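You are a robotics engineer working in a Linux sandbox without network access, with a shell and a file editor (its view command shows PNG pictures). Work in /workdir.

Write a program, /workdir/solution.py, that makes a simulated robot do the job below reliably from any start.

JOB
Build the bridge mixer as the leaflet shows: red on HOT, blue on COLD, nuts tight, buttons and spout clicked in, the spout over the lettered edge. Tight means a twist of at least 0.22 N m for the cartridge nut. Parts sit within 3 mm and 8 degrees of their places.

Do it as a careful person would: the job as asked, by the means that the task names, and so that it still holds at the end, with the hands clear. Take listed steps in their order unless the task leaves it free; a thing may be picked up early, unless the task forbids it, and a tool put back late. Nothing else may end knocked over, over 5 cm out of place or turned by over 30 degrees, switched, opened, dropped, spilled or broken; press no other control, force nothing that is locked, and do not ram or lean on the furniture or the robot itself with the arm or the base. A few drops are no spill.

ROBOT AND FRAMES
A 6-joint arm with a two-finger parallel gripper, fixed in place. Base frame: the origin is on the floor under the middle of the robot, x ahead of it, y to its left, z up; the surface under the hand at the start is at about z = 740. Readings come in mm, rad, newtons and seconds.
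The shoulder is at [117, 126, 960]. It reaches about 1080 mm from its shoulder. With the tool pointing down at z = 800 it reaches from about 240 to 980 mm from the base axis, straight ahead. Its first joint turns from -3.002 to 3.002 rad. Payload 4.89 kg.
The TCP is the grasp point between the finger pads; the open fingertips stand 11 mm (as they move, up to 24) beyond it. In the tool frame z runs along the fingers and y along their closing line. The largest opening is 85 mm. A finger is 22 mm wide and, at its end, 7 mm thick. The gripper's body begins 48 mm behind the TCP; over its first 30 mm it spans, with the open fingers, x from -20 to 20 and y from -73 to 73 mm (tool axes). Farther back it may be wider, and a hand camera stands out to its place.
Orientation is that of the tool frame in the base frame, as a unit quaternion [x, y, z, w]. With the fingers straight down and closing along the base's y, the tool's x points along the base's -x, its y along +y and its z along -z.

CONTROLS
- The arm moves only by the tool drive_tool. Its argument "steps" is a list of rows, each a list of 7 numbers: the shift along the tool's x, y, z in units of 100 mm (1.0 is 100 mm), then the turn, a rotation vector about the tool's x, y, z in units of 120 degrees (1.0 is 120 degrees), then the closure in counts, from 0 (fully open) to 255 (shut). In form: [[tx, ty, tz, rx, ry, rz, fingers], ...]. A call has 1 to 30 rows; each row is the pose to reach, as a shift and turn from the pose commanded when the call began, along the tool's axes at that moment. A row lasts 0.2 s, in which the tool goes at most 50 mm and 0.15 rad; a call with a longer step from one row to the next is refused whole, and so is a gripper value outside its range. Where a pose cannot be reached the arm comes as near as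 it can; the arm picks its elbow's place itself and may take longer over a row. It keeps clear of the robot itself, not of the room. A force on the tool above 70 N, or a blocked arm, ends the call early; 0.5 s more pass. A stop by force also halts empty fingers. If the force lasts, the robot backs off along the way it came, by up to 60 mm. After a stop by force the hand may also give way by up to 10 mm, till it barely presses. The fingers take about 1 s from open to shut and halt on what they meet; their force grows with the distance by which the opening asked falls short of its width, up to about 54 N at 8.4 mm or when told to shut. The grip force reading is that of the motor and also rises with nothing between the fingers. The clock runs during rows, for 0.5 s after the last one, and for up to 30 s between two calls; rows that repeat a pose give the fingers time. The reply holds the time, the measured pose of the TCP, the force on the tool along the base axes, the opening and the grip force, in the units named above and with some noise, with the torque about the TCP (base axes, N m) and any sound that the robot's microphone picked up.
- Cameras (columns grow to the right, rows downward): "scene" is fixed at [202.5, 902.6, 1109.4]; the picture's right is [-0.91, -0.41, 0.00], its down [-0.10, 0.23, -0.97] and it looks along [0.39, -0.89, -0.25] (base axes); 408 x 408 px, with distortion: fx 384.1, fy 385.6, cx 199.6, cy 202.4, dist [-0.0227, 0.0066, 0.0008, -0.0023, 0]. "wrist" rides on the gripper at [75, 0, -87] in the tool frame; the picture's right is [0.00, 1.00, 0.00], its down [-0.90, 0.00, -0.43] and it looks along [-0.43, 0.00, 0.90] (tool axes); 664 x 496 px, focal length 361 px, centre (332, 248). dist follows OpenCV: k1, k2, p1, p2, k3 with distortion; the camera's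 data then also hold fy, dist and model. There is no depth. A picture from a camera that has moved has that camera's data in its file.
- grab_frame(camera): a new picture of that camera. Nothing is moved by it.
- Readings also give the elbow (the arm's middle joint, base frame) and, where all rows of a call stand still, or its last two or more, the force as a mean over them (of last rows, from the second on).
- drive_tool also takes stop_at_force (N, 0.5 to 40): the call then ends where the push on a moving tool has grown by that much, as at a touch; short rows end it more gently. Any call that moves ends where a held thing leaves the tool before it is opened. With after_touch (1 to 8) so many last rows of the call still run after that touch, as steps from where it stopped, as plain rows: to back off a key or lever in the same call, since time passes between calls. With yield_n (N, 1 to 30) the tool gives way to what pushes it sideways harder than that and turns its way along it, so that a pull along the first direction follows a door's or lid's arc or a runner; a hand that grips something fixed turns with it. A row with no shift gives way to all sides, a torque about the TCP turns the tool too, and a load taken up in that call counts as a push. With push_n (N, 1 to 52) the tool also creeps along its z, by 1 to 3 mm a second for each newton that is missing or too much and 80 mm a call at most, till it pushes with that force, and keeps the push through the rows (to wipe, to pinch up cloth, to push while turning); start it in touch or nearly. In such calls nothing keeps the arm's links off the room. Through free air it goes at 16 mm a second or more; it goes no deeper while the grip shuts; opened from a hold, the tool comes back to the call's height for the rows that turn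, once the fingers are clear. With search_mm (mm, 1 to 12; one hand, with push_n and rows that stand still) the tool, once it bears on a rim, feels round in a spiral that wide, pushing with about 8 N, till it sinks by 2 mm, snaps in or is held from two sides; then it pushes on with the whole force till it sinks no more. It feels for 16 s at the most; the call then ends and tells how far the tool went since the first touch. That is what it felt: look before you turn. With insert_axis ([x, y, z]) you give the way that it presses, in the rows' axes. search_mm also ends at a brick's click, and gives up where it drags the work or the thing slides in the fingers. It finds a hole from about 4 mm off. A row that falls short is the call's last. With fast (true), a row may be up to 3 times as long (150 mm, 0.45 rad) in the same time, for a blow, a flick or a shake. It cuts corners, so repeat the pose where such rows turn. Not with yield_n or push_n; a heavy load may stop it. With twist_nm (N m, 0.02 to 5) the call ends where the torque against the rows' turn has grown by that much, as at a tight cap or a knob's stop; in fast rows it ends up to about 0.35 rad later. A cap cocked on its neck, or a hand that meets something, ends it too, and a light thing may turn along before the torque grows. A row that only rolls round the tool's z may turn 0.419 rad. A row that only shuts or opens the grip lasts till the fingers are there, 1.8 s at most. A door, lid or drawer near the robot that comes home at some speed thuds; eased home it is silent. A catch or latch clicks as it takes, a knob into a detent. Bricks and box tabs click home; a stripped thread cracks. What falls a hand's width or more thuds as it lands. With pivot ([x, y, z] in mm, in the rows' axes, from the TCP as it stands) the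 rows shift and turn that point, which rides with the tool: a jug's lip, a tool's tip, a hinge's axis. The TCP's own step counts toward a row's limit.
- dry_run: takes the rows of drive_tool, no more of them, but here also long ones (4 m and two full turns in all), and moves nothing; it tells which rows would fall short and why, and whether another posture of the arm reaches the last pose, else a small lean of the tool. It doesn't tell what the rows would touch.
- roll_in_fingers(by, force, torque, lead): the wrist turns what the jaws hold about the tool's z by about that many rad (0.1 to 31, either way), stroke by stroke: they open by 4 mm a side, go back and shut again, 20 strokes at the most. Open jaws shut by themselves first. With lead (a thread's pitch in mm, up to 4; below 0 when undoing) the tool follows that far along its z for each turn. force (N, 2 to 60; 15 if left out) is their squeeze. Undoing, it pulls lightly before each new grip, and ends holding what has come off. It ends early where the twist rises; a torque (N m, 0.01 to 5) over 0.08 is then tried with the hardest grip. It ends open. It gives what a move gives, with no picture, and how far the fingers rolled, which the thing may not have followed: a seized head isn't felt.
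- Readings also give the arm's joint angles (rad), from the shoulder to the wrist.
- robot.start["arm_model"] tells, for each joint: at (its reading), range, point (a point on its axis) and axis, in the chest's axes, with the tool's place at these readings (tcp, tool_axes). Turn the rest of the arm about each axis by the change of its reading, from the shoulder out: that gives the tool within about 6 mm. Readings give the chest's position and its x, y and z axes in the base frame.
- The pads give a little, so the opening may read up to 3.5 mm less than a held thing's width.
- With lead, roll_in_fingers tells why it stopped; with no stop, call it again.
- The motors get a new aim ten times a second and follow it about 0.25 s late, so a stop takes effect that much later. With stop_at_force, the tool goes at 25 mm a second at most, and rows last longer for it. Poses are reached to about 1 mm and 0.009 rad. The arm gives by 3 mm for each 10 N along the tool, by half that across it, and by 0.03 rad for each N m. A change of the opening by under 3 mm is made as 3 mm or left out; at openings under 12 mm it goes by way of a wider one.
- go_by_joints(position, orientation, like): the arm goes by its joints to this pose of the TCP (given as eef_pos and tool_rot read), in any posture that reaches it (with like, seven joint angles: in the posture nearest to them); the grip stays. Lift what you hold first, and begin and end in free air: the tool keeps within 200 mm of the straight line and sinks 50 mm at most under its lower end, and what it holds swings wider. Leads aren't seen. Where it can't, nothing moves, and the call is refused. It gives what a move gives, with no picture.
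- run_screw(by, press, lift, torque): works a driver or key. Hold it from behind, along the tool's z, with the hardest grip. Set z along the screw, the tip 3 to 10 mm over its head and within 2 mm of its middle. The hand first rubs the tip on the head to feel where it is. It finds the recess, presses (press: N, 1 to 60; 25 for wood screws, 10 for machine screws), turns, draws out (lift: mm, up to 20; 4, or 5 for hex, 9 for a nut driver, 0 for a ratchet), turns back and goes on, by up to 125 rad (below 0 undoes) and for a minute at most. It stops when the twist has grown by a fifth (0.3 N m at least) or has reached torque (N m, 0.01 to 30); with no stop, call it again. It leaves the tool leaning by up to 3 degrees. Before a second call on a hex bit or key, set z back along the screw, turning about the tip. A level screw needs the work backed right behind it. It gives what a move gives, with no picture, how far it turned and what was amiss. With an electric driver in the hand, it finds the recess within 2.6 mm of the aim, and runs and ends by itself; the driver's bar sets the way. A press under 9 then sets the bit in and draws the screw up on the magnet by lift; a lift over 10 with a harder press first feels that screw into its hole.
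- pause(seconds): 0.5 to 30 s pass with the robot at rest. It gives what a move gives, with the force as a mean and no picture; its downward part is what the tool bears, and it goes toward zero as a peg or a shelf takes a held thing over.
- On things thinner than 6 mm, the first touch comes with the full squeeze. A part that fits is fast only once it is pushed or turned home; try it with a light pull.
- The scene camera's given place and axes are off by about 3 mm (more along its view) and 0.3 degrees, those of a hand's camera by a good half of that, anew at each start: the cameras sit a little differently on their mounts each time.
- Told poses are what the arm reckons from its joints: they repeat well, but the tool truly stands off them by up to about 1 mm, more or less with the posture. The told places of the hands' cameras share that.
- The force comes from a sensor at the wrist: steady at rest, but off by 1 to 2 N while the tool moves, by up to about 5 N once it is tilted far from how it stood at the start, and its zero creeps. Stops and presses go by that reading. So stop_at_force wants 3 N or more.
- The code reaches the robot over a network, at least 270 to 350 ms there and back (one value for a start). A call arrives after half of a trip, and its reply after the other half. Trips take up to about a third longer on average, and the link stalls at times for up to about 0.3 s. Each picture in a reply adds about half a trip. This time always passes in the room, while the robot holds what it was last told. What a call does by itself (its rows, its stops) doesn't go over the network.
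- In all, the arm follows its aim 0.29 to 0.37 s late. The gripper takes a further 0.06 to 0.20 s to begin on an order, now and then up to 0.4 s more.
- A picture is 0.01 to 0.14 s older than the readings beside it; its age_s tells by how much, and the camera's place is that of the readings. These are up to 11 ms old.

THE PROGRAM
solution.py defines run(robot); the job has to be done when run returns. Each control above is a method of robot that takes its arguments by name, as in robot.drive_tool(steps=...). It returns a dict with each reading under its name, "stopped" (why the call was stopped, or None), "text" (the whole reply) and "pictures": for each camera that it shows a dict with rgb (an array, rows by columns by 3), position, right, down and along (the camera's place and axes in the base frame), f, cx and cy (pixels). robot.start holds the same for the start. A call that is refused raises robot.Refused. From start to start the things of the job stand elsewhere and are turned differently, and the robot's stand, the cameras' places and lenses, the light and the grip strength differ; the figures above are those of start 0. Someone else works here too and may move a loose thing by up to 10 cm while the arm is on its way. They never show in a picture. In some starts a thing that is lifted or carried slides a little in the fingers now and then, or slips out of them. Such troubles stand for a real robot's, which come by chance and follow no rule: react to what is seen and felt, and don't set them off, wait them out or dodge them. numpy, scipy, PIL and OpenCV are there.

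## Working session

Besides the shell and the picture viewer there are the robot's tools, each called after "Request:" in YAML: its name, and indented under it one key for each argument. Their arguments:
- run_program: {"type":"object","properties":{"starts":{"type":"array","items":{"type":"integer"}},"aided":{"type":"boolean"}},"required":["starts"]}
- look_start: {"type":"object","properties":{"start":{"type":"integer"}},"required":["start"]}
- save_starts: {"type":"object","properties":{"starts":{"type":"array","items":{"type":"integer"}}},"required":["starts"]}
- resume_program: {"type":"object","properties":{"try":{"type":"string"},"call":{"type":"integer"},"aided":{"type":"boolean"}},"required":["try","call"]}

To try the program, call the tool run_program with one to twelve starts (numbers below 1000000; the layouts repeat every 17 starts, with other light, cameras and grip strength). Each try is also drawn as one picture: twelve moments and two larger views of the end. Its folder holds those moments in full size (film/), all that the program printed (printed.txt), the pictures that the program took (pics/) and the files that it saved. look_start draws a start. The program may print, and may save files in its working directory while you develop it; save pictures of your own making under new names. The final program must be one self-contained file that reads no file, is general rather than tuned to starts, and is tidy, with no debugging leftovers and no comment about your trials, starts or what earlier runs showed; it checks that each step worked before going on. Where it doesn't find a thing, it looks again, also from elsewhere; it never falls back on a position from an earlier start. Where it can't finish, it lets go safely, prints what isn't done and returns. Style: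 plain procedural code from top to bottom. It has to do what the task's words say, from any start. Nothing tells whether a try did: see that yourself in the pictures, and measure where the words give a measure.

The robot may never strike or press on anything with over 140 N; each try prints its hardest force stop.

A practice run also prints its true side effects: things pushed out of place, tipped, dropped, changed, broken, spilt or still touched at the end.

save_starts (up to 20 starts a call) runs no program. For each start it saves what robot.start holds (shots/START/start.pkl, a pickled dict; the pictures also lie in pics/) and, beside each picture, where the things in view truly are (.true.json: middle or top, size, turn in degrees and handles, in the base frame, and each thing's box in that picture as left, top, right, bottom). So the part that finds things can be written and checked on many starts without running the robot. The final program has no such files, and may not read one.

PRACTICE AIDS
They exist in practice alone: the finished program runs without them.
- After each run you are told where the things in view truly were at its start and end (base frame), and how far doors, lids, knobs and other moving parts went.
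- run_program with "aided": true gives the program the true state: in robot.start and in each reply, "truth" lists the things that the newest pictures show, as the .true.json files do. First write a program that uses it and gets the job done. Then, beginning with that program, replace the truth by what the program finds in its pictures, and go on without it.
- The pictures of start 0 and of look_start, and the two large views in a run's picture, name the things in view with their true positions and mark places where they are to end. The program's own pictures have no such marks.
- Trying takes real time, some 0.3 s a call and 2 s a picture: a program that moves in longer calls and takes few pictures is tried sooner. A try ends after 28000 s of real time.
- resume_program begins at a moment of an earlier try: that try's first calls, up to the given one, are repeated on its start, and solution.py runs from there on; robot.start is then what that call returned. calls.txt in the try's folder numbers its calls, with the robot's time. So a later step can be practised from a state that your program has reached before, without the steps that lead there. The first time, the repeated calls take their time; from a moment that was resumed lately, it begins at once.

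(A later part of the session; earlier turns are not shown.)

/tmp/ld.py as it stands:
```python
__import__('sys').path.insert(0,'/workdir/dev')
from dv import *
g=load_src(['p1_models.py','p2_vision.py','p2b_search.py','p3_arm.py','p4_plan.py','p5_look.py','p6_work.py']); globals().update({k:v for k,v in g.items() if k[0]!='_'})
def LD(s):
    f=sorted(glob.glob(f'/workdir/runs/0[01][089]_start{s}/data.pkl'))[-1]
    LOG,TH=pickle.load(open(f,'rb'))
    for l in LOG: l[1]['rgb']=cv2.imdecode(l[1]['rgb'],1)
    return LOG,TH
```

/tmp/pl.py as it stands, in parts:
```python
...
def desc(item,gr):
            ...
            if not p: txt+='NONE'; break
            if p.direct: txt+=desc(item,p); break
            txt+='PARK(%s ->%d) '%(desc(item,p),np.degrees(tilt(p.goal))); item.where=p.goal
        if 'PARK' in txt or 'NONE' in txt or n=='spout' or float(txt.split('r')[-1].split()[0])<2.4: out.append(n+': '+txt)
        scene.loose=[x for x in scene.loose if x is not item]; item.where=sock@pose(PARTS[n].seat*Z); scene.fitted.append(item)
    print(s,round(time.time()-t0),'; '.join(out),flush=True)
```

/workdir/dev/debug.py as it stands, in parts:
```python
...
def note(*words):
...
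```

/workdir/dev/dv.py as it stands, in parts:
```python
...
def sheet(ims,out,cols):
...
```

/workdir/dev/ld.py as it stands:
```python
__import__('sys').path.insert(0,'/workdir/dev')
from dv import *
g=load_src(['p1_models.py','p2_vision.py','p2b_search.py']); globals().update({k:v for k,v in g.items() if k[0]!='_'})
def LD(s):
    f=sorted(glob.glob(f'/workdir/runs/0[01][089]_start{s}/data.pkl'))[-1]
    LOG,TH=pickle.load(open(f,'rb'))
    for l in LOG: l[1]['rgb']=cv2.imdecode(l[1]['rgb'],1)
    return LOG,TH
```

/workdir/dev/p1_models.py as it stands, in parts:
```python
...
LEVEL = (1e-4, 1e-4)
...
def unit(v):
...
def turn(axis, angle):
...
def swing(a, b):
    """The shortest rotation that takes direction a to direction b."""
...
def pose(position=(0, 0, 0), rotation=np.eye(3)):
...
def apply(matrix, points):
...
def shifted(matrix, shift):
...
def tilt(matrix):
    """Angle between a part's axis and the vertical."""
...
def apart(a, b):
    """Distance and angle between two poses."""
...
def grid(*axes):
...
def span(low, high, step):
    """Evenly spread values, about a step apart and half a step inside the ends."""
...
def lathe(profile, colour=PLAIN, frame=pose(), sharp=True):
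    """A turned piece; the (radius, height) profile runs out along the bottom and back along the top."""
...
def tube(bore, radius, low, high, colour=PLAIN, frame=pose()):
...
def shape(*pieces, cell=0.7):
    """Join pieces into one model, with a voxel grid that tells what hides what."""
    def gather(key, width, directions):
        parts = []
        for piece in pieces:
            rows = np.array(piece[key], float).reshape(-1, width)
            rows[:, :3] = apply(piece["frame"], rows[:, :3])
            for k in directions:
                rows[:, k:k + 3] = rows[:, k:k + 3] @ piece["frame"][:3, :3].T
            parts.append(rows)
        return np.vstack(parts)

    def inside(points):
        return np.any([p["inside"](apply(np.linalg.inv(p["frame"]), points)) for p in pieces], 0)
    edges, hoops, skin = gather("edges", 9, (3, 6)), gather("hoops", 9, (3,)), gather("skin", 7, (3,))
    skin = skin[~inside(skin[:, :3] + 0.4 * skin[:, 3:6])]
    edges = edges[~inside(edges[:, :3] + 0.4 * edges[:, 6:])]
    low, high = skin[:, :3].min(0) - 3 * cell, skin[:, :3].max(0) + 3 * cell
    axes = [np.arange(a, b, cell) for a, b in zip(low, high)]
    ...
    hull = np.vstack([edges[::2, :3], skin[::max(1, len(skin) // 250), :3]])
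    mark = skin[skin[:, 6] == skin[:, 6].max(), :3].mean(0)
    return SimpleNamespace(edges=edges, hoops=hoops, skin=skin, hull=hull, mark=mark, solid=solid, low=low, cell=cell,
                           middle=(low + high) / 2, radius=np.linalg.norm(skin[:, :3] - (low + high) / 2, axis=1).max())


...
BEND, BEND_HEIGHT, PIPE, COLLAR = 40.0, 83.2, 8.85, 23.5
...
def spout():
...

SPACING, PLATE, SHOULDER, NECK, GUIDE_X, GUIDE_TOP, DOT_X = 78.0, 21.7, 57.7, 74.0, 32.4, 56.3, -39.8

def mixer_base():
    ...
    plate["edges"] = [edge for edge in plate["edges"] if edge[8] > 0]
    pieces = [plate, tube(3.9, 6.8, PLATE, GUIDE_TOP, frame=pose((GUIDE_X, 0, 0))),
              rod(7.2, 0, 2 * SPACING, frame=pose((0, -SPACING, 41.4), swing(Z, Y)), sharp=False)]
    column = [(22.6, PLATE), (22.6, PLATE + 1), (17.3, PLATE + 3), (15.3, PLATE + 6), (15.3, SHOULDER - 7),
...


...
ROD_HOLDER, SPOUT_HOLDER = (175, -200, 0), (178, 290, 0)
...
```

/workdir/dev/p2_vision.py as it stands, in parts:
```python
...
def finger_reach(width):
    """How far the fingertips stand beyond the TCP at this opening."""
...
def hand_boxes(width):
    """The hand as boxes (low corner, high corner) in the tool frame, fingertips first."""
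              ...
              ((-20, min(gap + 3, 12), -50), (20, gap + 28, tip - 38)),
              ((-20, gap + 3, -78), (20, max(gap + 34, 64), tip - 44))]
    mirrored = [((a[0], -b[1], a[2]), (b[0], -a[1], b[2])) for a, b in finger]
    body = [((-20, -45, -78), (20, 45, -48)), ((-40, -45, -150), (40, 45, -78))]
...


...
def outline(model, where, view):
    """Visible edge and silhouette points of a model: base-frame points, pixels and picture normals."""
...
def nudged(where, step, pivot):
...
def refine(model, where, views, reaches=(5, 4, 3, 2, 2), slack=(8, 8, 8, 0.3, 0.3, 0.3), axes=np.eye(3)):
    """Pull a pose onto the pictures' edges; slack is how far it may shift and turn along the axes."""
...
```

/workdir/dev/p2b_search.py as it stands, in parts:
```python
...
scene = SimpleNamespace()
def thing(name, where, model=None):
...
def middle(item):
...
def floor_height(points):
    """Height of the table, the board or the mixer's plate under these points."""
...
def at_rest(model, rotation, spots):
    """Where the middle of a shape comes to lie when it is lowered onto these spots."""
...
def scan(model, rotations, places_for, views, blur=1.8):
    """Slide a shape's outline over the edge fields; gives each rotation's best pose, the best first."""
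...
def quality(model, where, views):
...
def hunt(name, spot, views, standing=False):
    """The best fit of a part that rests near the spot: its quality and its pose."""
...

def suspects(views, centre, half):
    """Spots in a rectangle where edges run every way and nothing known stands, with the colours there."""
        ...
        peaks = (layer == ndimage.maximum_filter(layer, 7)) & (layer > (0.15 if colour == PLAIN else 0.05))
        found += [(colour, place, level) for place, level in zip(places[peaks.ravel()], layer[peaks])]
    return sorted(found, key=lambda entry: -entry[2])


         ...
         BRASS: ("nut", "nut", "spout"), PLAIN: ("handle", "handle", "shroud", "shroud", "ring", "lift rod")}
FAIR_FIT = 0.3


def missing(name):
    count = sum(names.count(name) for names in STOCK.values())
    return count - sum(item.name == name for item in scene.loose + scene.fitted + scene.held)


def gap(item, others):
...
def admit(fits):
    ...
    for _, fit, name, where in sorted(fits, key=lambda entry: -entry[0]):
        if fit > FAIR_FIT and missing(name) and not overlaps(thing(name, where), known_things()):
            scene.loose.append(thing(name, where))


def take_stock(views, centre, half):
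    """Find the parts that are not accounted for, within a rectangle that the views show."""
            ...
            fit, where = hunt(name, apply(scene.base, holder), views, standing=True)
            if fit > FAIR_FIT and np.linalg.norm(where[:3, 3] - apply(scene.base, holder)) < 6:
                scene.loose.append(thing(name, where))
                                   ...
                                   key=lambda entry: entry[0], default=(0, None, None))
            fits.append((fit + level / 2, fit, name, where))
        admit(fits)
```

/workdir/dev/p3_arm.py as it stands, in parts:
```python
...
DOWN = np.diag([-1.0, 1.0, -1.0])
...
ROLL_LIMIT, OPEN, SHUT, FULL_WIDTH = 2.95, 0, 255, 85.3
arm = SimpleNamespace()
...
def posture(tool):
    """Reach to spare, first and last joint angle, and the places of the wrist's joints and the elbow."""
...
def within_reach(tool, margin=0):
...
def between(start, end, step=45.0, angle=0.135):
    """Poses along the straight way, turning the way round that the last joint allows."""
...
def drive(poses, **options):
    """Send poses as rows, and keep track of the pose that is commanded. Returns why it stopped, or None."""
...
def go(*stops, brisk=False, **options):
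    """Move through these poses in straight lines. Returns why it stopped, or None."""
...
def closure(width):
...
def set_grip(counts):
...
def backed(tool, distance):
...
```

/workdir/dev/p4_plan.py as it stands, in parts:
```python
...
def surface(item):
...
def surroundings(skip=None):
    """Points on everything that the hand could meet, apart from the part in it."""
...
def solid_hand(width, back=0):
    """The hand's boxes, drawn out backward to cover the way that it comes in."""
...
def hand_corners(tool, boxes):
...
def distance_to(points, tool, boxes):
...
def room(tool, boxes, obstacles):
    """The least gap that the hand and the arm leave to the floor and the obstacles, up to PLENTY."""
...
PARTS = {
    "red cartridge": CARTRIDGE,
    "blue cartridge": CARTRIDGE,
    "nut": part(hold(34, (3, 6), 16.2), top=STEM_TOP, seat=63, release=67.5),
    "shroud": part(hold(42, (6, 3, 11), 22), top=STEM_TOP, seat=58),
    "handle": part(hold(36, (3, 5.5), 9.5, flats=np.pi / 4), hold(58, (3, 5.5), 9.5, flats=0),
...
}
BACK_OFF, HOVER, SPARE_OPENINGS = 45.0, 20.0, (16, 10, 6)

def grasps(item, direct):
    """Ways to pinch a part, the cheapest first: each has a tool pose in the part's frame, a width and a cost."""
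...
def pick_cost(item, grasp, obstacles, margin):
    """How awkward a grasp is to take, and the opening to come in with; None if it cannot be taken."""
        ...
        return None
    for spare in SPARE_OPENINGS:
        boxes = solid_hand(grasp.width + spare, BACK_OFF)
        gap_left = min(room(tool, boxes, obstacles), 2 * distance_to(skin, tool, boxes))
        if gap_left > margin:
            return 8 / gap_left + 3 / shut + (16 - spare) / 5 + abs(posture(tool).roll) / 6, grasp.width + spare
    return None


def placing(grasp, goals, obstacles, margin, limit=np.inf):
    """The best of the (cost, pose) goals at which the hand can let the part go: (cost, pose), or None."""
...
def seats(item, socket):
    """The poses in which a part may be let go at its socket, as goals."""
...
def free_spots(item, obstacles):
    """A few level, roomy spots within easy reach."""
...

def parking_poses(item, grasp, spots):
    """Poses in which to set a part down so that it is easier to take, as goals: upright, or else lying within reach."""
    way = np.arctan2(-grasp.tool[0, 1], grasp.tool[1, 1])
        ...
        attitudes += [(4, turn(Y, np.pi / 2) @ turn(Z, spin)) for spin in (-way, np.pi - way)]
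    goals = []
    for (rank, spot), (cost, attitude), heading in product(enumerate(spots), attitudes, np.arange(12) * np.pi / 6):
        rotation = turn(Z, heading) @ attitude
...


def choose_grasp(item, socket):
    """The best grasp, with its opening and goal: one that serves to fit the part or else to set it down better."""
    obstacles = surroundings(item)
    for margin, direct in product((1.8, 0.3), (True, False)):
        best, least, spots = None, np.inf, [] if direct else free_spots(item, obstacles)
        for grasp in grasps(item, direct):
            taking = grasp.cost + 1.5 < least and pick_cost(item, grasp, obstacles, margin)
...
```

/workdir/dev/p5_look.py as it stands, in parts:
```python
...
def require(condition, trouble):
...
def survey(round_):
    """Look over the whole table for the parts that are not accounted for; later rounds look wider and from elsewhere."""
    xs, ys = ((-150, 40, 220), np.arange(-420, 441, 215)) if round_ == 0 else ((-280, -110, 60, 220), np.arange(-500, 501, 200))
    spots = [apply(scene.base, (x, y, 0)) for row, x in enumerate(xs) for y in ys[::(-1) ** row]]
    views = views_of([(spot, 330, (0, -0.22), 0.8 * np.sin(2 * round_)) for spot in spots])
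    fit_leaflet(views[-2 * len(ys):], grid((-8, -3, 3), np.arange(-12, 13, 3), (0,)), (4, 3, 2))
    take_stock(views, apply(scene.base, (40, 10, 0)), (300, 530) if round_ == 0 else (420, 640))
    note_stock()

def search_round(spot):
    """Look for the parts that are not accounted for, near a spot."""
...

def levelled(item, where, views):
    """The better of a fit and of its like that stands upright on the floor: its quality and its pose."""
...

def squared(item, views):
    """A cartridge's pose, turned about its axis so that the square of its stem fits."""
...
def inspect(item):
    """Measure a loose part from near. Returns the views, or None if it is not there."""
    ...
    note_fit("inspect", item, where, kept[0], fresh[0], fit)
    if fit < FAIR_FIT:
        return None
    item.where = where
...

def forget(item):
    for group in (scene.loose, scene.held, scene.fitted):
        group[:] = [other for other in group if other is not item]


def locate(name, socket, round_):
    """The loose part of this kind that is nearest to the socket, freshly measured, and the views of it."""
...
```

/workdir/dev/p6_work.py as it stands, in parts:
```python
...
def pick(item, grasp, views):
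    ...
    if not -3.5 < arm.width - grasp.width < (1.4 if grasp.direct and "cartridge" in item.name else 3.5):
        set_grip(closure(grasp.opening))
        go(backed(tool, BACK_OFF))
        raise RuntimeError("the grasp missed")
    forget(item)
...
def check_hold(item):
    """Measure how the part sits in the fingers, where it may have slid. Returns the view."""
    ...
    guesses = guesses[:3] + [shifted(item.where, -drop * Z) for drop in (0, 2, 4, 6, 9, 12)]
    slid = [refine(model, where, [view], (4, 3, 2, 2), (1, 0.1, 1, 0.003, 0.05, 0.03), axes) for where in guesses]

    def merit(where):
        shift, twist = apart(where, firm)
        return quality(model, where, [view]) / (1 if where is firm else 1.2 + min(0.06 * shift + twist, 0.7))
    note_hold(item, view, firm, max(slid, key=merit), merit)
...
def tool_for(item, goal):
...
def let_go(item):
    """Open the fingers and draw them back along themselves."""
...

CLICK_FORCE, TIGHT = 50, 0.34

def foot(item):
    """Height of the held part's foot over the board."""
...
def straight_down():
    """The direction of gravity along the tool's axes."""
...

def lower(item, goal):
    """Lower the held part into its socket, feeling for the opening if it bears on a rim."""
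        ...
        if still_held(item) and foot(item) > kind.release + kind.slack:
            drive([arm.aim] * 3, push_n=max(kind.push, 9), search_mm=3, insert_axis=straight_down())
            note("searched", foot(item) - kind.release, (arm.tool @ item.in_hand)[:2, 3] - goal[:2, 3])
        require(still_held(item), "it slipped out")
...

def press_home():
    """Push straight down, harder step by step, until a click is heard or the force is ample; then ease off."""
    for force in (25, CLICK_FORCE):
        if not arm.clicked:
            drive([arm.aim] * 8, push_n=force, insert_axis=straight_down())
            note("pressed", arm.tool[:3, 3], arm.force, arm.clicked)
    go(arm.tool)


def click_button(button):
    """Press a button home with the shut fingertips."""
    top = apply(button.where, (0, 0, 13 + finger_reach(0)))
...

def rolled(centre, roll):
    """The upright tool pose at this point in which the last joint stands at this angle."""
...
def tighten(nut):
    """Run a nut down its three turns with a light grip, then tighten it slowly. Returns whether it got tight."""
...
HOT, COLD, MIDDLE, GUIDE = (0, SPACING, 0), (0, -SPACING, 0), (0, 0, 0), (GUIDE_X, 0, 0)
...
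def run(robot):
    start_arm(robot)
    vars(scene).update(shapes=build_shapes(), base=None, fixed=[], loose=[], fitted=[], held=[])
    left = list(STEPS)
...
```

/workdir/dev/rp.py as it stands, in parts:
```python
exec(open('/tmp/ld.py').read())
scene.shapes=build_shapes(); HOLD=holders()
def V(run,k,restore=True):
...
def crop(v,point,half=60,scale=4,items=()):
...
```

```bash
cd /workdir; cat /tmp/f1.py; python3 - <<'E'
import re
def sub(f,a,b,n=1):
    s=open(f).read(); assert s.count(a)>=1,(f,a); open(f,'w').write(s.replace(a,b) if n==0 else s.replace(a,b,n))
f='dev/p1_models.py'
sub(f,"78.0, 21.7, 57.7, 74.0, 32.4, 56.3, -39.8","78.0, 21.7, 57.7, 74.0, 34.0, 52.0, -39.8")
sub(f,"""    pieces = [plate, tube(3.9, 6.8, PLATE, GUIDE_TOP, frame=pose((GUIDE_X, 0, 0))),
""","""    guide = [(3.5, PLATE), (7.9, PLATE), (7.9, GUIDE_TOP), (5.2, GUIDE_TOP), (3.5, GUIDE_TOP - 3)]
    pieces = [plate, lathe(guide, frame=pose(GUIDE_X * X)),
""")
sub(f,"    mark = skin[skin[:, 6] == skin[:, 6].max(), :3].mean(0)\n","    mark = (skin[skin[:, 6] == skin[:, 6].max()] if skin[:, 6].any() else edges)[:, :3].mean(0)\n")
f='dev/p2b_search.py'
sub(f,"""FAIR_FIT = 0.3

""","""FAIR_FIT = 0.3


def fair_fit(name):
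    \"\"\"The least quality at which a fit counts. The thin lift rod mirrors the floor and shows little outline.\"\"\"
    return 0.21 if name == "lift rod" else FAIR_FIT

""")
sub(f,"        if fit > FAIR_FIT and missing(name) and not","        if fit > fair_fit(name) and missing(name) and not")
sub(f,"            if fit > FAIR_FIT and np.linalg.norm(where[:3, 3] - apply(scene.base, holder)) < 6:","            if fit > FAIR_FIT and np.linalg.norm(where[:3, 3] - apply(scene.base, holder)) < 6:")
sub(f,"""        found += [(colour, place, level) for place, level in zip(places[peaks.ravel()], layer[peaks])]
""","""        found += [(colour, place, level - doubt(place)) for place, level in zip(places[peaks.ravel()], layer[peaks])]
""")
sub(f,"""def suspects(views""","""def doubt(spot):
    \"\"\"How much counts against a spot for having looked like a part before, without being one.\"\"\"
    return 0.25 * sum(np.linalg.norm((spot - other)[:2]) < 25 for other in scene.clutter)


def suspects(views""")
sub(f,"fits.append((fit + level / 2, fit, name, where))","""if fit > 0:
                fits.append((fit + level / 2 - doubt(apply(where, scene.shapes[name].middle)) / 2, fit, name, where))""")
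f='dev/p5_look.py'
s=open(f).read()
a=s.index('def levelled'); b=s.index('def squared')
s=s[:a]+'''def settled(item, where, views):
    """The better of a fit and of its like that rests squarely on the floor or in its holder: its quality and its pose."""
    model, thin = item.model, item.name == "lift rod"
    fit = quality(model, where, views), where
    angle = min((0, np.radians(86.7) if thin else np.pi), key=lambda rest: abs(rest - tilt(where)))
    if abs(angle - tilt(where)) > 0.22 or apply(where, model.hull)[:, 2].min() > floor_height(where[:3, 3]) + 5:
        return fit
    rotation = swing(where[:3, 2], np.cos(angle) * Z + np.sin(angle) * unit(where[:3, 2] * [1, 1, 0])) @ where[:3, :3]
    holder = min(scene.fixed, key=lambda other: apart(other.where, where)[0])
    if thin and angle == 0 and apart(holder.where, where)[0] < 10:
        rested = pose(refine(holder.model, holder.where, views, (3, 2, 2), (1, 1, 0.01, *LEVEL, 1e-3))[:3, 3], rotation)
    else:
        place = at_rest(model, rotation, apply(where, model.middle)[None])[0]
        rested = refine(model, pose(place - rotation @ model.middle, rotation), views, (3, 2, 2), (3, 3, 0.1, *LEVEL, 0.2))
    rest_fit = quality(model, rested, views)
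    return (max(rest_fit, fit[0]), rested) if rest_fit > (0.55 * fit[0] if thin else fit[0] - 0.04) else fit


'''+s[b:]
s=s.replace('levelled(','settled(').replace("    if fit < FAIR_FIT:\n        return None","    if fit < fair_fit(item.name):\n        return None")
s=s.replace("""        forget(item)
        search_round(middle(item))
    raise""","""        give_up_spot(item)
    raise""")
s=s.replace("""def locate(""","""def give_up_spot(item):
    \"\"\"A part is not where it seemed to be: distrust that spot, and look round it.\"\"\"
    forget(item)
    scene.clutter.append(middle(item))
    search_round(middle(item))


def locate(""")
s=s.replace("""    xs, ys = ((-150, 40, 220), np.arange(-420, 441, 215)) if round_ == 0 else ((-280, -110, 60, 220), np.arange(-500, 501, 200))
""","""    xs, ys = ((-150, 40, 220), np.arange(-420, 441, 215)) if round_ == 0 else ((-250, -95, 60, 220), np.arange(-500, 501, 200))
""")
s=s.replace("""    take_stock(views, apply(scene.base, (40, 10, 0)), (300, 530) if round_ == 0 else (420, 640))
""","""    area = apply(scene.base, (40, 10, 0)), (300, 530) if round_ == 0 else (370, 640)
    take_stock(views, *area)
    if not any(map(missing, PARTS)):
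        scene.clutter += [spot for _, spot, _ in suspects(views, *area)]
""")
open(f,'w').write(s)
f='dev/p6_work.py'
sub(f,'levelled(','settled(',0)
sub(f,"fitted=[], held=[])","fitted=[], held=[], clutter=[])")
sub(f,"""        set_grip(closure(grasp.opening))
        go(backed(tool, BACK_OFF))
        raise""","""        empty = arm.width < 3
        set_grip(closure(grasp.opening))
        go(backed(tool, BACK_OFF))
        if empty:
            give_up_spot(item)
        raise""")
sub(f,"""    slid = [refine(model, where, [view], (4, 3, 2, 2), (1, 0.1, 1, 0.003, 0.05, 0.03), axes) for where in guesses]
""","""    slid = [refine(model, where, [view], (4, 3, 2, 2), (1, 0.1, 1, 0.003, 0.05, 0.03), axes) for where in guesses]
    if item.name == "spout":
        guesses += [nudged(item.where, np.r_[0, 0, 0, axis * angle], arm.tool[:3, 3]) for axis in axes.T for angle in (-0.15, 0.15)]
        slid += [refine(model, where, [view], (24, 18, 12, 9, 7, 5, 4, 3, 2), (3, 1, 3, 0.1, 0.1, 0.1), axes) for where in guesses]
""")
sub(f,"""def lower(item, goal):""","""def feel_for_opening(item, aim):
    \"\"\"Search round this aim for the opening. A rod would pivot in the fingers if it were dragged, so it is tapped about.\"\"\"
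    if item.name != "lift rod":
        drive([arm.aim] * 3, push_n=max(PARTS[item.name].push, 9), search_mm=3, insert_axis=straight_down())
        return
    closing = unit(aim[:3, 1] * [1, 1, 0])
    for across, along in ((2.8, 0), (-2.8, 0), (0, 2.5), (0, -2.5), (5, 0), (-5, 0), (3, 2.5), (-3, -2.5), (3, -2.5), (-3, 2.5)):
        over = shifted(aim, across * np.cross(closing, Z) + along * closing)
        if foot(item) > GUIDE_TOP - 6:
            go(shifted(arm.aim, (over[2, 3] - arm.aim[2, 3]) * Z), over)
            go(shifted(over, -14 * Z), stop_at_force=4)


def lower(item, goal):""")
sub(f,"""            drive([arm.aim] * 3, push_n=max(kind.push, 9), search_mm=3, insert_axis=straight_down())
            note("searched\"""","""            feel_for_opening(item, above)
            note("searched\"""")
sub(f,"    for force in (25, CLICK_FORCE):","    for force in (25, CLICK_FORCE - 2, CLICK_FORCE):")
sub(f,"CLICK_FORCE, TIGHT = 50, 0.34","CLICK_FORCE, TIGHT = 52, 0.34")
sub(f,"""        press_home()
    let_go(item)
    scene.fitted.append(item)
    fast = True
    if item.name == "nut":
        fast = tighten(item)
    elif "button" in item.name or item.name == "spout":
        if not arm.clicked and item.name != "spout":
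            click_button(item)
        fast = arm.clicked
""","""        press_home()
        require(arm.clicked, "it does not click in")
    let_go(item)
    scene.fitted.append(item)
    fast = True
    if item.name == "nut":
        fast = tighten(item)
    elif "button" in item.name and not arm.clicked:
        click_button(item)
        fast = arm.clicked
""")
f='dev/p4_plan.py'
sub(f,"""            return 8 / gap_left + 3 / shut + (16 - spare) / 5 + abs(posture(tool).roll) / 6, grasp.width + spare
""","""            return awkward + 8 / gap_left + 3 / shut + (16 - spare) / 5, grasp.width + spare
""")
sub(f,"""    for spare in SPARE_OPENINGS:
""","""    pads_lie_flat = distance_to(skin, tool, solid_hand(grasp.width + 0.8)) > 0
    awkward = abs(posture(tool).roll) / 6 + (0 if pads_lie_flat else 3)
    for spare in SPARE_OPENINGS:
""")
s=open(f).read()
a=s.index('def parking_poses'); b=s.index('    goals = []\n    for (rank, spot)')
s=s[:a]+'''def parking_poses(item, grasp, spots, lying=True):
    """Poses in which to set a part down so that it is easier to take, as goals: upright, or else lying within reach."""
    way = np.arctan2(-grasp.tool[0, 1], grasp.tool[1, 1])
    attitudes = [] if item.name in TALL else [(0, turn(Z, -way))]
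    if lying and tilt(item.where) > 1:
        attitudes += [(8, item.where[:3, :3])]
    if lying and tilt(item.where) > 2:
        attitudes += [(4, turn(Y, np.pi / 2) @ turn(Z, spin)) for spin in (-way, np.pi - way)]
'''+s[b:]
a=s.index('    for margin, direct in product'); b=s.index('        for grasp in grasps(item, direct)')
s=s[:a]+'''    plans = [*product((1.8, 0.3), ("fit",) if item.name in TALL else ("fit", "stand")), (1.8, "lay"), (0.3, "lay")]
    for margin, plan in plans:
        direct = plan == "fit"
        best, least, spots = None, np.inf, [] if direct else free_spots(item, obstacles)
'''+s[b:]
s=s.replace("parking_poses(item, grasp, spots)\n                leaving","parking_poses(item, grasp, spots, plan == \"lay\")\n                leaving")
s=s.replace("BACK_OFF, HOVER,","TALL = (\"lift rod\", \"spout\")\nBACK_OFF, HOVER,")
open(f,'w').write(s)
E
sed -i 's/^scene.shapes=build_shapes();/scene.clutter=[]; scene.shapes=build_shapes();/' dev/rp.py; python3 dev/build.py; ls /tmp/stock*.pkl | wc -l
```

```text
exec(open('/tmp/ld.py').read())
CAL=pickle.load(open('/tmp/cal.pkl','rb'))
def VS(s,tags):
    L,TH=LD(s); return [make_view(l[1],l[2],l[3],CAL[s][1]) for l in L if l[0].startswith(tags)],TH
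def sees(v,p,m=25):
    px=project(v,np.array(p,float))[0]; return all(lookup(v.free,px+d) for d in ([0,0],[m,0],[-m,0],[0,m],[0,-m]))
scene.shapes=build_shapes()
def SETUP(s,TH):
    scene.base=CAL[s][0]; scene.loose=[]; scene.held=[]; scene.fitted=[]
    t=[t for t in TH if 'leaf' in t['name']][0]
    R=turn(Z,np.radians(t['yaw']+90)); T=pose(np.array(t['centre'])*[1,1,0]+[0,0,740]-R@[94,0,0],R)
    scene.fixed=[thing('base',scene.base),thing('leaflet',T)]+[thing('holder',scene.base@w,m) for m,w in holders()]
1691 lines
17
```

```bash
cd /workdir; sed -i 's/scene.base=CAL\[s\]\[0\];/scene.clutter=[]; scene.base=CAL[s][0];/' /tmp/f1.py; python3 - <<'E'
s=open('/tmp/pl.py').read()
s=s.replace("if p.direct: txt+=desc(item,p); break","""if p.direct:
                txt+=desc(item,p)
                if n=='spout':
                    T=p.goal@p.tool; ob=surroundings(item); low=hand_corners(p.tool,hand_boxes(17.7)[:2])[:,2].min()
                    txt+=' flat%d low%d sink'%(distance_to(surface(item),item.where@p.tool,solid_hand(18.5))>0,low)+str([round(room(shifted(T,-d*Z),solid_hand(17.7),ob)) for d in np.linspace(0,low-26.5,4)])
                break""")
open('/tmp/pl.py','w').write(s)
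E
export OMP_NUM_THREADS=1 OPENBLAS_NUM_THREADS=1; (timeout 570 python3 /tmp/pl.py 0 2 4 6 8 10 12 14 16 > /tmp/pl_a.txt 2>&1 &  timeout 570 python3 /tmp/pl.py 1 3 5 7 9 11 13 15 > /tmp/pl_b.txt 2>&1; wait); cat /tmp/pl_a.txt /tmp/pl_b.txt
```

```text
0 89 red cartridge: PARK(w8 p59 l26 o16 r4.4 ->0) w8 p0 l0 o16 r20.0; spout: w17 p45 l38 o16 r6.7 flat1 low54 sink[7, 4, 4, 0]
2 82 spout: w17 p45 l38 o16 r5.6 flat1 low54 sink[7, 4, 4, 0]
4 62 handle: w36 p0 l1 o6 r2.2; spout: w17 p52 l36 o16 r8.2 flat1 low54 sink[8, 4, 1, 0]
6 84 nut: PARK(w34 p45 l45 o16 r8.1 ->0) w34 p0 l0 o16 r8.7; spout: PARK(w20 p97 l0 o15 r4.5 ->97) w17 p52 l44 o16 r5.1 flat1 low54 sink[10, 6, 0, 0]
8 73 spout: PARK(w17 p112 l15 o16 r6.7 ->97) w17 p52 l44 o16 r5.1 flat1 low54 sink[10, 6, 0, 0]
10 77 limiter: PARK(w18 p97 l5 o16 r1.5 ->91) PARK(w18 p59 l31 o16 r3.7 ->0) w18 p0 l0 o16 r10.1; spout: w17 p52 l35 o16 r10.1 flat1 low53 sink[7, 4, 1, 0]
12 82 handle: PARK(w36 p59 l36 o16 r7.5 ->0) w36 p0 l0 o16 r8.4; spout: PARK(w19 p118 l31 o16 r7.3 ->97) w17 p52 l44 o16 r5.1 flat1 low54 sink[10, 6, 0, 0]
1 81 spout: w17 p7 l4 o16 r20.0 flat1 low54 sink[18, 17, 9, 3]
3 77 spout: w17 p52 l36 o16 r7.9 flat1 low54 sink[8, 4, 1, 0]
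5 71 red cartridge: PARK(w14 p67 l17 o16 r4.0 ->0) w8 p0 l0 o16 r20.0; spout: w17 p37 l35 o16 r20.0 flat1 low53 sink[11, 4, 0, 0]
7 75 spout: PARK(w19 p94 l2 o16 r10.7 ->96) w17 p52 l44 o16 r5.4 flat1 low54 sink[10, 6, 0, 0]
9 56 spout: PARK(w19 p96 l15 o16 r4.2 ->97) w17 p52 l44 o16 r4.8 flat1 low54 sink[11, 6, 0, 0]
11 46 handle: PARK(w12 p15 l0 o16 r5.9 ->0) w36 p0 l0 o16 r8.4; ring: PARK(w35 p37 l10 o16 r10.9 ->0) w35 p0 l0 o16 r9.9; spout: PARK(w19 p125 l33 o16 r5.1 ->94) w17 p45 l49 o16 r4.4 flat1 low54 sink[8, 4, 4, 2]
13 85 spout: PARK(w17 p105 l10 o16 r2.3 ->94) w17 p52 l42 o16 r12.0 flat1 low54 sink[7, 4, 1, 0]
```

```bash
cd /workdir; cat > /tmp/a4.py <<'E'
exec(open('/workdir/dev/rp.py').read())
v=V('012_start6',100); item=scene.held[0]; sock=scene.base
item.where=sock@pose((NECK-COLLAR)*Z)
names=['handle','lift rod','red button','blue button','shroud']
trees={n:cKDTree(np.vstack([surface(i) for i in scene.fitted if i.name==n])) for n in names}
for low in (27,):
  for way in range(0,360,30):
    row=[]
    for pitch in (-60,-52,-45,-37,-30,-22,22,30,37,45,52,60):
        p=np.radians(pitch); about=turn(Z,np.radians(way)); R=about@turn(Y,p)@DOWN
        past=11; across,h=past-11*abs(np.cos(p)),low+11*abs(np.sin(p))
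        tip=about@(-np.copysign(across,p),0,h); T=item.where@pose(tip-finger_reach(17.7)*R[:,2],R)
        d={n:distance_to(t.data,T,solid_hand(18)) for n,t in trees.items()}
        d['self']=distance_to(surface(item)[surface(item)[:,2]>item.where[2,3]+28],T,solid_hand(19.5))*10
        n=min(d,key=d.get); row.append('%s%2d%s'%(n[0],d[n],' ' if within_reach(T) else '*'))
    print('%3d'%way,' '.join(row))
E
export OMP_NUM_THREADS=1 OPENBLAS_NUM_THREADS=1; python3 /tmp/a4.py
```

```text
  0 s 0  s 0  s 0  s 0  s 0  s 0  b 5  l 6  l 4  l 2  l 2  l 2 
 30 h 0  h 0  h 0  h 0  h 0  b 0  l 0  h 0  h 0  h 0  h 0  h 0 
 60 h 0  h 0  h 0  s 0  s 0  s 0  l 0  l 0  l 0  h 0  h 0  h 0 
 90 h 0  b 0  l 2  l 1  l 0  l 0  l 0  l 0  l 1  l 2  r 0  h 0 
120 h 0  h 0  h 0  l 0  l 0  l 0  s 0  s 0  s 0  h 0  h 0  h 0 
150 h 0* h 0* h 0  h 0  h 0  l 0  r 0  h 0  h 0  h 0  h 0  h 0 
180 l 2* l 2* l 2* l 4* l 6* b 5* s 0* s 0* s 0* s 0* s 0* s 0*
210 h 0  h 0  h 0  h 0  h 0  l 0  b 0  h 0  h 0  h 0  h 0  h 0 
240 h 0  h 0  h 0  l 0  l 0  l 0  s 0  s 0  s 0  h 0  h 0  h 0 
270 h 0  r 0  l 2  l 1  l 0  l 0  l 0  l 0  l 1  l 2  b 0  h 0 
300 h 0  h 0  h 0  s 0  s 0  s 0  l 0  l 0  l 0  h 0  h 0  h 0 
330 h 0  h 0  h 0  h 0  h 0  r 0  l 0  h 0  h 0  h 0  h 0  h 0 
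```

```bash
cd /workdir; cat > dev/sub.py <<'E'
def sub(f,a,b,n=1):
    f='/workdir/dev/'+f+'.py'; s=open(f).read(); assert s.count(a)>=1,(f,a); open(f,'w').write(s.replace(a,b) if n==0 else s.replace(a,b,n))
E
python3 - <<'E'
exec(open('/workdir/dev/sub.py').read())
f='p6_work'
sub(f,'''def rolled(centre''','''def over_collar(spout, width):
    """The roomiest tool pose, turned only about the closing line, with the fingertips' corners just over the spout's collar."""
    obstacles, boxes, corner = surroundings(), solid_hand(width), apply(spout.where, (COLLAR + 7) * Z)
    rotations = [arm.aim[:3, :3] @ turn(Y, angle) for angle in span(-0.6, 0.6, 0.08)]
    tools = [pose(corner + axes @ (np.copysign(11, axes[2, 0]), 0, -finger_reach(width)), axes) for axes in rotations]
    return max(tools, key=lambda tool: min(room(shifted(tool, -6 * Z), boxes, obstacles), posture(tool).spare, 5,
                                           4 * distance_to(surface(spout), tool, boxes)) - apart(tool, arm.aim)[1])


def click_spout(spout, goal):
    """Push the held spout home. If the fingers slide down its pipe before it clicks, press on its collar with their tips."""
    holding, spout.where = arm.aim, goal
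    go(shifted(holding, -FIRST_PUSH * Z), stop_at_force=40)
    note("pushed", arm.tool[:3, 3] - holding[:3, 3], arm.force, arm.clicked, arm.reply["stopped"])
    go(arm.tool)
    if not arm.clicked:
        set_grip(closure(spout.grip_width + 3.5))
        go(over_collar(spout, arm.width), stop_at_force=8)
        note("at collar", arm.width, np.degrees(np.arccos(-arm.tool[2, 2])), arm.tool[:3, 3] - holding[:3, 3], arm.reply["stopped"])
        press_home()
        go(holding)
    if not arm.clicked:
        set_grip(SHUT)
        raise RuntimeError("it does not click in")


def rolled(centre''')
sub(f,'''        press_home()
        require(arm.clicked, "it does not click in")
''','''        click_spout(item, goal)
''')
sub(f,"CLICK_FORCE, TIGHT = 52, 0.34","CLICK_FORCE, FIRST_PUSH, TIGHT = 52, 14, 0.34")
E
python3 dev/build.py; cat > /tmp/a4.py <<'E'
exec(open('/workdir/dev/rp.py').read())
for run,k in (('012_start6',100),('012_start0',107),('012_start3',94),('012_start4',101)):
    v=V(run,k); item=scene.held[0]; item.grip_width=17
    g['look']=lambda:v; g['note_hold']=lambda *a:None
    t=time.time(); check_hold(item); tr=[t for t in v.truth if 'swan' in t['name']][0]
    print(run,quality(item.model,item.where,[v]).round(2),(middle(item)-tr['centre']).round(1),np.degrees(tilt(item.where)).round(1),tr['tilt'],time.time()-t)
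    item.where=scene.base@pose((NECK-COLLAR)*Z); arm.aim=tool_for(item,item.where)
    T=over_collar(item,21.2); b=solid_hand(21.2)
    print('  pitch',np.degrees(np.arccos(-arm.aim[2,2])).round(),'->',np.degrees(np.arccos(-T[2,2])).round(),room(shifted(T,-6*Z),b,surroundings()),distance_to(surface(item),T,b),[round(room(x,b,surroundings()),1) for x in between(arm.aim,T,5)])
import re
for run in ('012_start0','012_start3','012_start4','012_start6','012_start9'):
    log=open(f'/workdir/runs/{run}/log.txt').read()
    k=int(re.search(r'p(\d+) inspect lift rod',log).group(1))
    vs=[V(run,j) for j in (k-1,k)]; item=[i for i in scene.loose if i.name=='lift rod'][0]
    g['close_views']=lambda i:vs; g['note_fit']=lambda *a:print('  ',a[3:])
    inspect(item); tr=[t for t in vs[0].truth if 'rod' in t['name']][0]
    print(run,(middle(item)-tr['centre']).round(1),np.degrees(tilt(item.where)).round(1),quality(item.model,item.where,vs).round(2),(item.where[:3,3]-apply(scene.base,ROD_HOLDER)).round(1))
views=[V('012_start9',k) for k in range(107,131)]
g['note_stock']=lambda:0
take_stock(views,apply(scene.base,(40,10,0)),(370,640)); item=[i for i in scene.loose if i.name=='lift rod'][0]; print(middle(item),np.degrees(tilt(item.where)))
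vs=[V('012_start9',k,False) for k in (105,106)]; inspect(item); print(middle(item),np.degrees(tilt(item.where)))
gr=choose_grasp(item,scene.base@pose(GUIDE)); print(gr.direct,gr.opening,np.degrees(np.arccos(-gr.tool[2,2])),(gr.goal@gr.tool).round(1))
E
export OMP_NUM_THREADS=1 OPENBLAS_NUM_THREADS=1; python3 /tmp/a4.py
```

```text
1716 lines
012_start6 0.44 [ 0.7  0.5 -0.6] 0.6 1 2.8104288578033447
  pitch 45.0 -> 45.0 0.0 1.731667054503573 [np.float64(3.7), np.float64(1.9), np.float64(1.9), np.float64(1.9), np.float64(1.8), np.float64(0.8)]
012_start0 0.57 [ 0.4 -0.2 -0.5] 0.4 1 1.259688377380371
  pitch 45.0 -> 45.0 0.0 1.6867715242186314 [np.float64(2.1), np.float64(1.6), np.float64(1.6), np.float64(1.6), np.float64(0.0)]
012_start3 0.61 [ 0.8  0.5 -1.1] 0.1 0 1.593395471572876
  pitch 52.0 -> 52.0 0.0 1.746729132024841 [np.float64(3.1), np.float64(2.4), np.float64(2.3), np.float64(2.2), np.float64(0.0)]
012_start4 0.56 [ 0.3  0.6 -0.5] 5.6 5 1.4682307243347168
  pitch 54.0 -> 54.0 0.0 0.0 [np.float64(12.7), np.float64(9.8), np.float64(6.5), np.float64(4.1), np.float64(2.7), np.float64(2.4), np.float64(0.0), np.float64(0.0)]
   (np.float64(0.4716396851773557), np.float64(0.4683431041401347), np.float64(0.4716396851773557))
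012_start0 [ 0.1 -0.5  0.2] 0.0 0.39 [-0.5 -0.7 -0. ]
   (np.float64(0.4468268692350589), np.float64(0.4453870324516131), np.float64(0.4468268692350589))
012_start3 [-0.   1.1 -0. ] 0.0 0.44 [ 1.   0.8 -0. ]
   (np.float64(0.46192132064801733), np.float64(0.4681642854846429), np.float64(0.4681642854846429))
012_start4 [-0.2  0.1  0.4] 0.0 0.42 [-0.2 -0.3 -0. ]
   (np.float64(0.4377249469519618), np.float64(0.4533482082415926), np.float64(0.4533482082415926))
012_start6 [-0.2  0.6  0.3] 0.0 0.42 [-0.7 -0.6 -0. ]
   (np.float64(0.38910875714810544), np.float64(0.15117896426302416), np.float64(0.38910875714810544))
012_start9 [3.8 3.  1.4] 7.7 0.39 [9.1 6.1 1.4]
[831.06199789  -4.09824114 754.19795092] 85.357394322395
   (np.float64(0.3105917167228397), np.float64(0.3357482931143941), np.float64(0.3357482931143941))
[830.72803673  -1.73165452 757.23663249] 86.70000231699Traceback (most recent call last):
  File "/tmp/a4.py", line 22, in <module>
    gr=choose_grasp(item,scene.base@pose(GUIDE)); print(gr.direct,gr.opening,np.degrees(np.arccos(-gr.tool[2,2])),(gr.goal@gr.tool).round(1))
                                                        ^^^^^^^^^
AttributeError: 'NoneType' object has no attribute 'direct'
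```

```bash
cd /workdir; cat > /tmp/a4.py <<'E'
exec(open('/workdir/dev/rp.py').read())
from collections import Counter
v=V('012_start0',107); item=scene.held[0]
item.where=scene.base@pose((NECK-COLLAR)*Z); arm.aim=tool_for(item,item.where)
names=['handle','lift rod','red button','blue button','ring']
trees={n:np.vstack([surface(i) for i in scene.fitted if i.name==n]) for n in names}
print([(i.name,(middle(i)-scene.base[:3,3]).round(1)) for i in scene.fitted if i.name in names])
for off in (11,6,0):
  for a in np.radians([-20,-15,-10,-5,0,5,10,15,20]):
    axes=arm.aim[:3,:3]@turn(Y,a); corner=apply(item.where,(COLLAR+3)*Z)
    T=pose(corner+axes@(np.copysign(11,axes[2,0]),0,-finger_reach(21)),axes); h=unit(T[:3,2]*[1,1,0]); T=shifted(T,(11-off)*h)
    print(off,round(np.degrees(np.arccos(-T[2,2]))),{n:round(float(distance_to(t,T,solid_hand(21))),1) for n,t in trees.items()},round(distance_to(surface(item)[surface(item)[:,2]>corner[2]+1],T,solid_hand(21)),1))
V('012_start9',130); m=scene.shapes['lift rod']
item=thing('lift rod',pose([830.7,-1.7,757.2])); scene.loose.append(item)
vs=[V('012_start9',k,False) for k in (105,106)]
g['close_views']=lambda i:vs; g['note_fit']=lambda *a:print('  ',a[3:])
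f,item.where=hunt('lift rod',np.array([834,30,757.]),vs); print(f,middle(item)); w0=item.where; inspect(item); print(middle(item))
sheet([crop(v,(834,-5,757),70,4,[(m,w)]) for w in (w0,item.where) for v in vs],'/tmp/o.png',2)
ob=surroundings(item); C=Counter(); best=[]
for G in grasps(item,True):
    T=item.where@G.tool; p=round(np.degrees(np.arccos(-G.tool[2,2])))
    r=room(T,solid_hand(G.width),ob); o=room(T,solid_hand(G.width+6,45),ob)
    if r>0: print(p,within_reach(T),round(r,1),round(o,1),pick_cost(item,G,ob,0.3),bool(placing(G,seats(item,scene.base@pose(GUIDE)),ob,1.2)))
E
export OMP_NUM_THREADS=1 OPENBLAS_NUM_THREADS=1; python3 /tmp/a4.py
```

```text
[('handle', array([-1.000e-01,  7.770e+01,  1.032e+02])), ('handle', array([ -0.5, -78.2, 104.7])), ('red button', array([ -0.2,  78. , 118.9])), ('blue button', array([  0.7, -78.3, 117.1])), ('ring', array([-0.4,  0.3, 65.9])), ('lift rod', array([32.9, -0.3, 63.2]))]
11 25 {'handle': 20.0, 'lift rod': 0.0, 'red button': 20.0, 'blue button': 20.0, 'ring': 3.1} 0.0
11 30 {'handle': 18.4, 'lift rod': 0.0, 'red button': 20.0, 'blue button': 18.6, 'ring': 3.1} 1.5
11 35 {'handle': 13.8, 'lift rod': 0.0, 'red button': 20.0, 'blue button': 13.6, 'ring': 3.1} 1.7
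11 40 {'handle': 9.1, 'lift rod': 0.0, 'red button': 20.0, 'blue button': 9.9, 'ring': 3.1} 1.7
11 45 {'handle': 4.3, 'lift rod': 0.0, 'red button': 20.0, 'blue button': 6.8, 'ring': 3.1} 1.7
11 50 {'handle': 0.0, 'lift rod': 0.0, 'red button': 20.0, 'blue button': 0.0, 'ring': 3.1} 1.7
11 55 {'handle': 0.0, 'lift rod': 0.0, 'red button': 20.0, 'blue button': 0.0, 'ring': 3.1} 1.7
11 60 {'handle': 0.0, 'lift rod': 0.0, 'red button': 20.0, 'blue button': 0.0, 'ring': 3.1} 1.7
11 65 {'handle': 0.0, 'lift rod': 0.0, 'red button': 20.0, 'blue button': 0.0, 'ring': 3.1} 1.7
6 25 {'handle': 20.0, 'lift rod': 0.0, 'red button': 20.0, 'blue button': 20.0, 'ring': 3.1} 0.0
6 30 {'handle': 20.0, 'lift rod': 0.0, 'red button': 20.0, 'blue button': 17.1, 'ring': 3.1} 0.0
6 35 {'handle': 17.9, 'lift rod': 0.0, 'red button': 20.0, 'blue button': 10.9, 'ring': 3.1} 1.7
6 40 {'handle': 12.3, 'lift rod': 0.0, 'red button': 20.0, 'blue button': 6.7, 'ring': 3.1} 1.7
6 45 {'handle': 3.4, 'lift rod': 0.0, 'red button': 20.0, 'blue button': 3.3, 'ring': 3.1} 1.7
6 50 {'handle': 0.0, 'lift rod': 0.0, 'red button': 20.0, 'blue button': 0.7, 'ring': 3.1} 1.7
6 55 {'handle': 0.0, 'lift rod': 0.0, 'red button': 20.0, 'blue button': 0.0, 'ring': 3.1} 1.7
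6 60 {'handle': 0.0, 'lift rod': 0.0, 'red button': 20.0, 'blue button': 0.0, 'ring': 3.1} 1.7
6 65 {'handle': 0.0, 'lift rod': 0.0, 'red button': 20.0, 'blue button': 0.0, 'ring': 3.1} 1.7
0 25 {'handle': 20.0, 'lift rod': 0.0, 'red button': 20.0, 'blue button': 20.0, 'ring': 3.1} 0.0
0 30 {'handle': 20.0, 'lift rod': 0.0, 'red button': 20.0, 'blue button': 16.0, 'ring': 3.1} 0.0
0 35 {'handle': 17.3, 'lift rod': 0.0, 'red button': 20.0, 'blue button': 8.8, 'ring': 3.1} 0.0
0 40 {'handle': 9.1, 'lift rod': 0.0, 'red button': 20.0, 'blue button': 2.8, 'ring': 3.1} 1.7
0 45 {'handle': 4.3, 'lift rod': 0.0, 'red button': 20.0, 'blue button': 0.0, 'ring': 3.1} 1.7
0 50 {'handle': 0.0, 'lift rod': 0.0, 'red button': 20.0, 'blue button': 0.0, 'ring': 3.1} 1.7
0 55 {'handle': 0.0, 'lift rod': 0.0, 'red button': 20.0, 'blue button': 0.0, 'ring': 3.1} 1.7
0 60 {'handle': 0.0, 'lift rod': 0.0, 'red button': 20.0, 'blue button': 0.0, 'ring': 3.1} 1.7
0 65 {'handle': 0.0, 'lift rod': 0.0, 'red button': 20.0, 'blue button': 0.0, 'ring': 3.1} 1.7
0.3282303169301413 [830.92278639  -1.74424042 757.19207927]
   (np.float64(0.3173371870030381), np.float64(0.3186481166354742), np.float64(0.3186481166354742))
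[835.15146488  -2.94359555 757.20367925]
75 True 1.0 -7.3 None False
75 True 1.0 -7.3 None True
```

View /tmp/o.png

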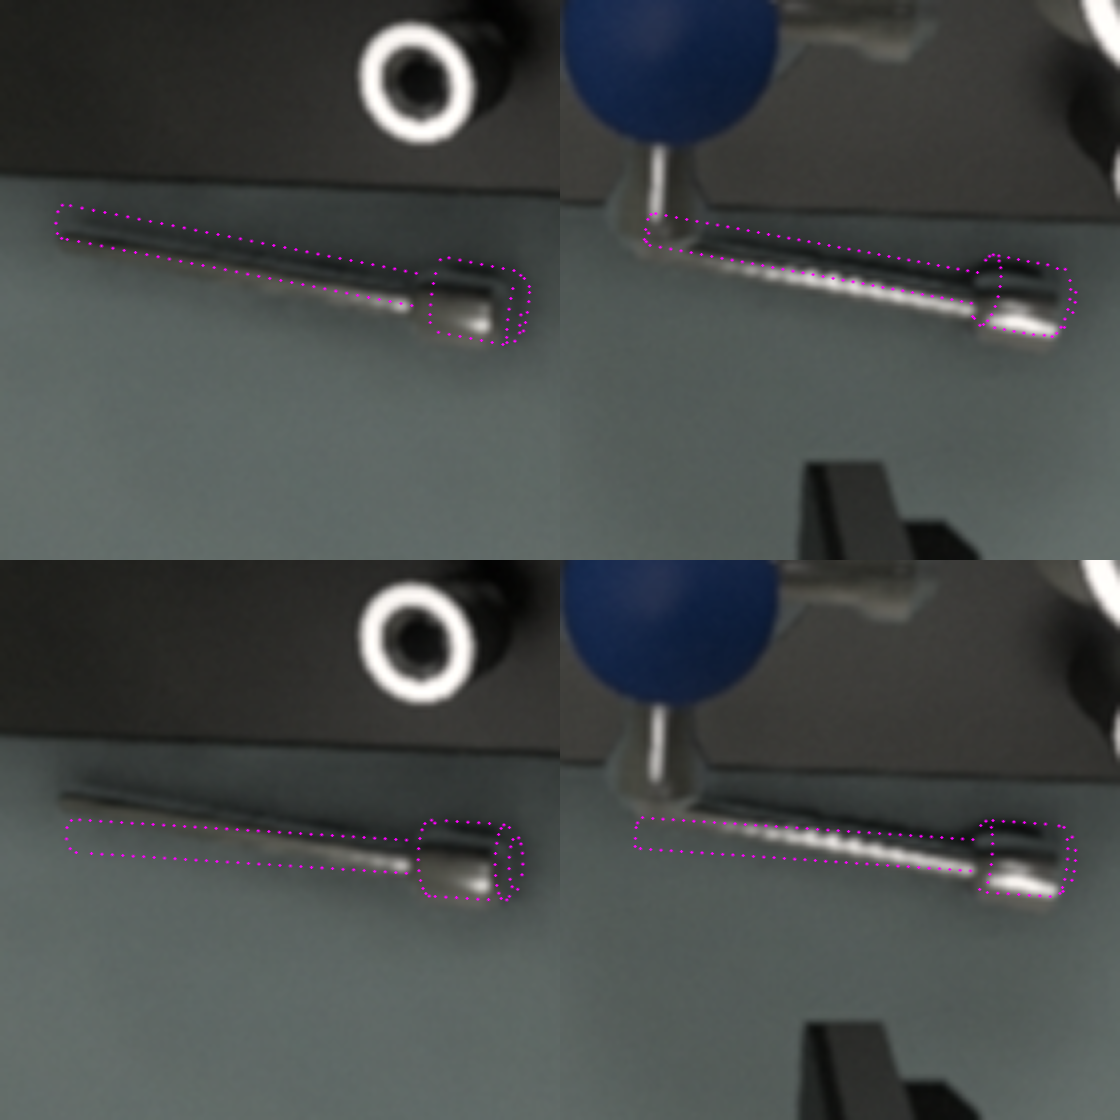

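```bash
cd /workdir; python3 - <<'E'
exec(open('/workdir/dev/sub.py').read())
sub('p2_vision',"""              ((-20, gap + 3, -78), (20, max(gap + 34, 64), tip - 44))]
""","""              ((-20, gap + 3, -78), (20, max(gap + 33, 0.4 * gap + 41), tip - 44)),
              ((-20, gap + 3, -78), (20, max(gap + 33, 0.45 * gap + 49), tip - 57)),
              ((-20, gap + 3, -78), (20, max(gap + 34, 64), tip - 70))]
""")
E
cat > /tmp/a4.py <<'E'
exec(open('/workdir/dev/rp.py').read())
for run,k in (('012_start0',108),('012_start3',95),('012_start6',101)):
    v=V(run,k); item=[i for i in scene.fitted if i.name=='spout'][0]; item.where=scene.base@pose((NECK-COLLAR)*Z)
    for lean in (0.35,0.4,0.45,0.5,0.6):
        R=turn(Y,lean)@DOWN; T=pose(apply(scene.base,(NECK+3)*Z)+R@(11,0,-finger_reach(25)),R); b=solid_hand(25,45); s=surface(item)
        print(run,lean,round(room(T,b,surroundings(item)),1),round(distance_to(s[s[:,2]>scene.base[2,3]+NECK+4],T,b),1),[round(posture(x).spare) for x in (T,backed(T,45))])
V('012_start9',130); m=scene.shapes['lift rod']
for ks in ((105,106),(104,127),(121,122),(104,105,106)):
  vs=[V('012_start9',k,False) for k in ks]
  for blur in (1.2,2):
    c=np.array([832,-2.,757]); rots=[turn(Z,a)@turn(Y,np.radians(86.7)) for a in np.radians(np.arange(73,94,1.))]
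    w=scan(m,rots,lambda r:at_rest(m,r,c[:2]+grid(span(-6,6,.6),span(-7,7,.6))),vs,blur)[0]
    print(ks,blur,apply(w,m.middle).round(1),np.degrees(np.arctan2(w[1,2],w[0,2])).round(1),quality(m,w,vs).round(2))
ims=[]
for run,k in (('012_start0',31),('012_start0',94),('012_start0',51),('012_start0',9)):
    v=V(run,k); im=v.rgb[...,::-1].copy(); im[~v.free]=im[~v.free]//2+np.array([60,0,60],np.uint8); ims.append(im[230:])
sheet(ims,'/tmp/o.png',2)
E
export OMP_NUM_THREADS=1 OPENBLAS_NUM_THREADS=1; python3 /tmp/a4.py
```

```text
012_start0 0.35 3.0 0.0 [266, 238]
012_start0 0.4 3.0 0.0 [252, 222]
012_start0 0.45 3.0 0.0 [238, 207]
012_start0 0.5 3.0 3.2 [224, 192]
012_start0 0.6 3.0 3.2 [198, 163]
012_start3 0.35 2.8 0.0 [114, 88]
012_start3 0.4 2.8 0.0 [100, 72]
012_start3 0.45 2.8 0.0 [86, 57]
012_start3 0.5 2.8 3.2 [72, 41]
012_start3 0.6 2.8 3.2 [45, 12]
012_start6 0.35 3.0 0.0 [216, 189]
012_start6 0.4 3.0 0.0 [202, 173]
012_start6 0.45 3.0 0.0 [188, 158]
012_start6 0.5 3.0 3.2 [174, 142]
012_start6 0.6 3.0 3.2 [147, 113]
(105, 106) 1.2 [830.5   1.7 757.2] 83.0 0.21
(105, 106) 2 [ 8.311e+02 -8.000e-01  7.572e+02] 83.0 0.26
(104, 127) 1.2 [830.5  -2.6 757.2] 83.0 0.21
(104, 127) 2 [831.1  -2.6 757.2] 83.0 0.2
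(121, 122) 1.2 [830.5  -2.6 757.2] 83.0 0.32
(121, 122) 2 [831.1  -3.2 757.2] 83.0 0.29
(104, 105, 106) 1.2 [830.5  -2.6 757.2] 83.0 0.25
(104, 105, 106) 2 [831.1  -2.  757.2] 83.0 0.25
```

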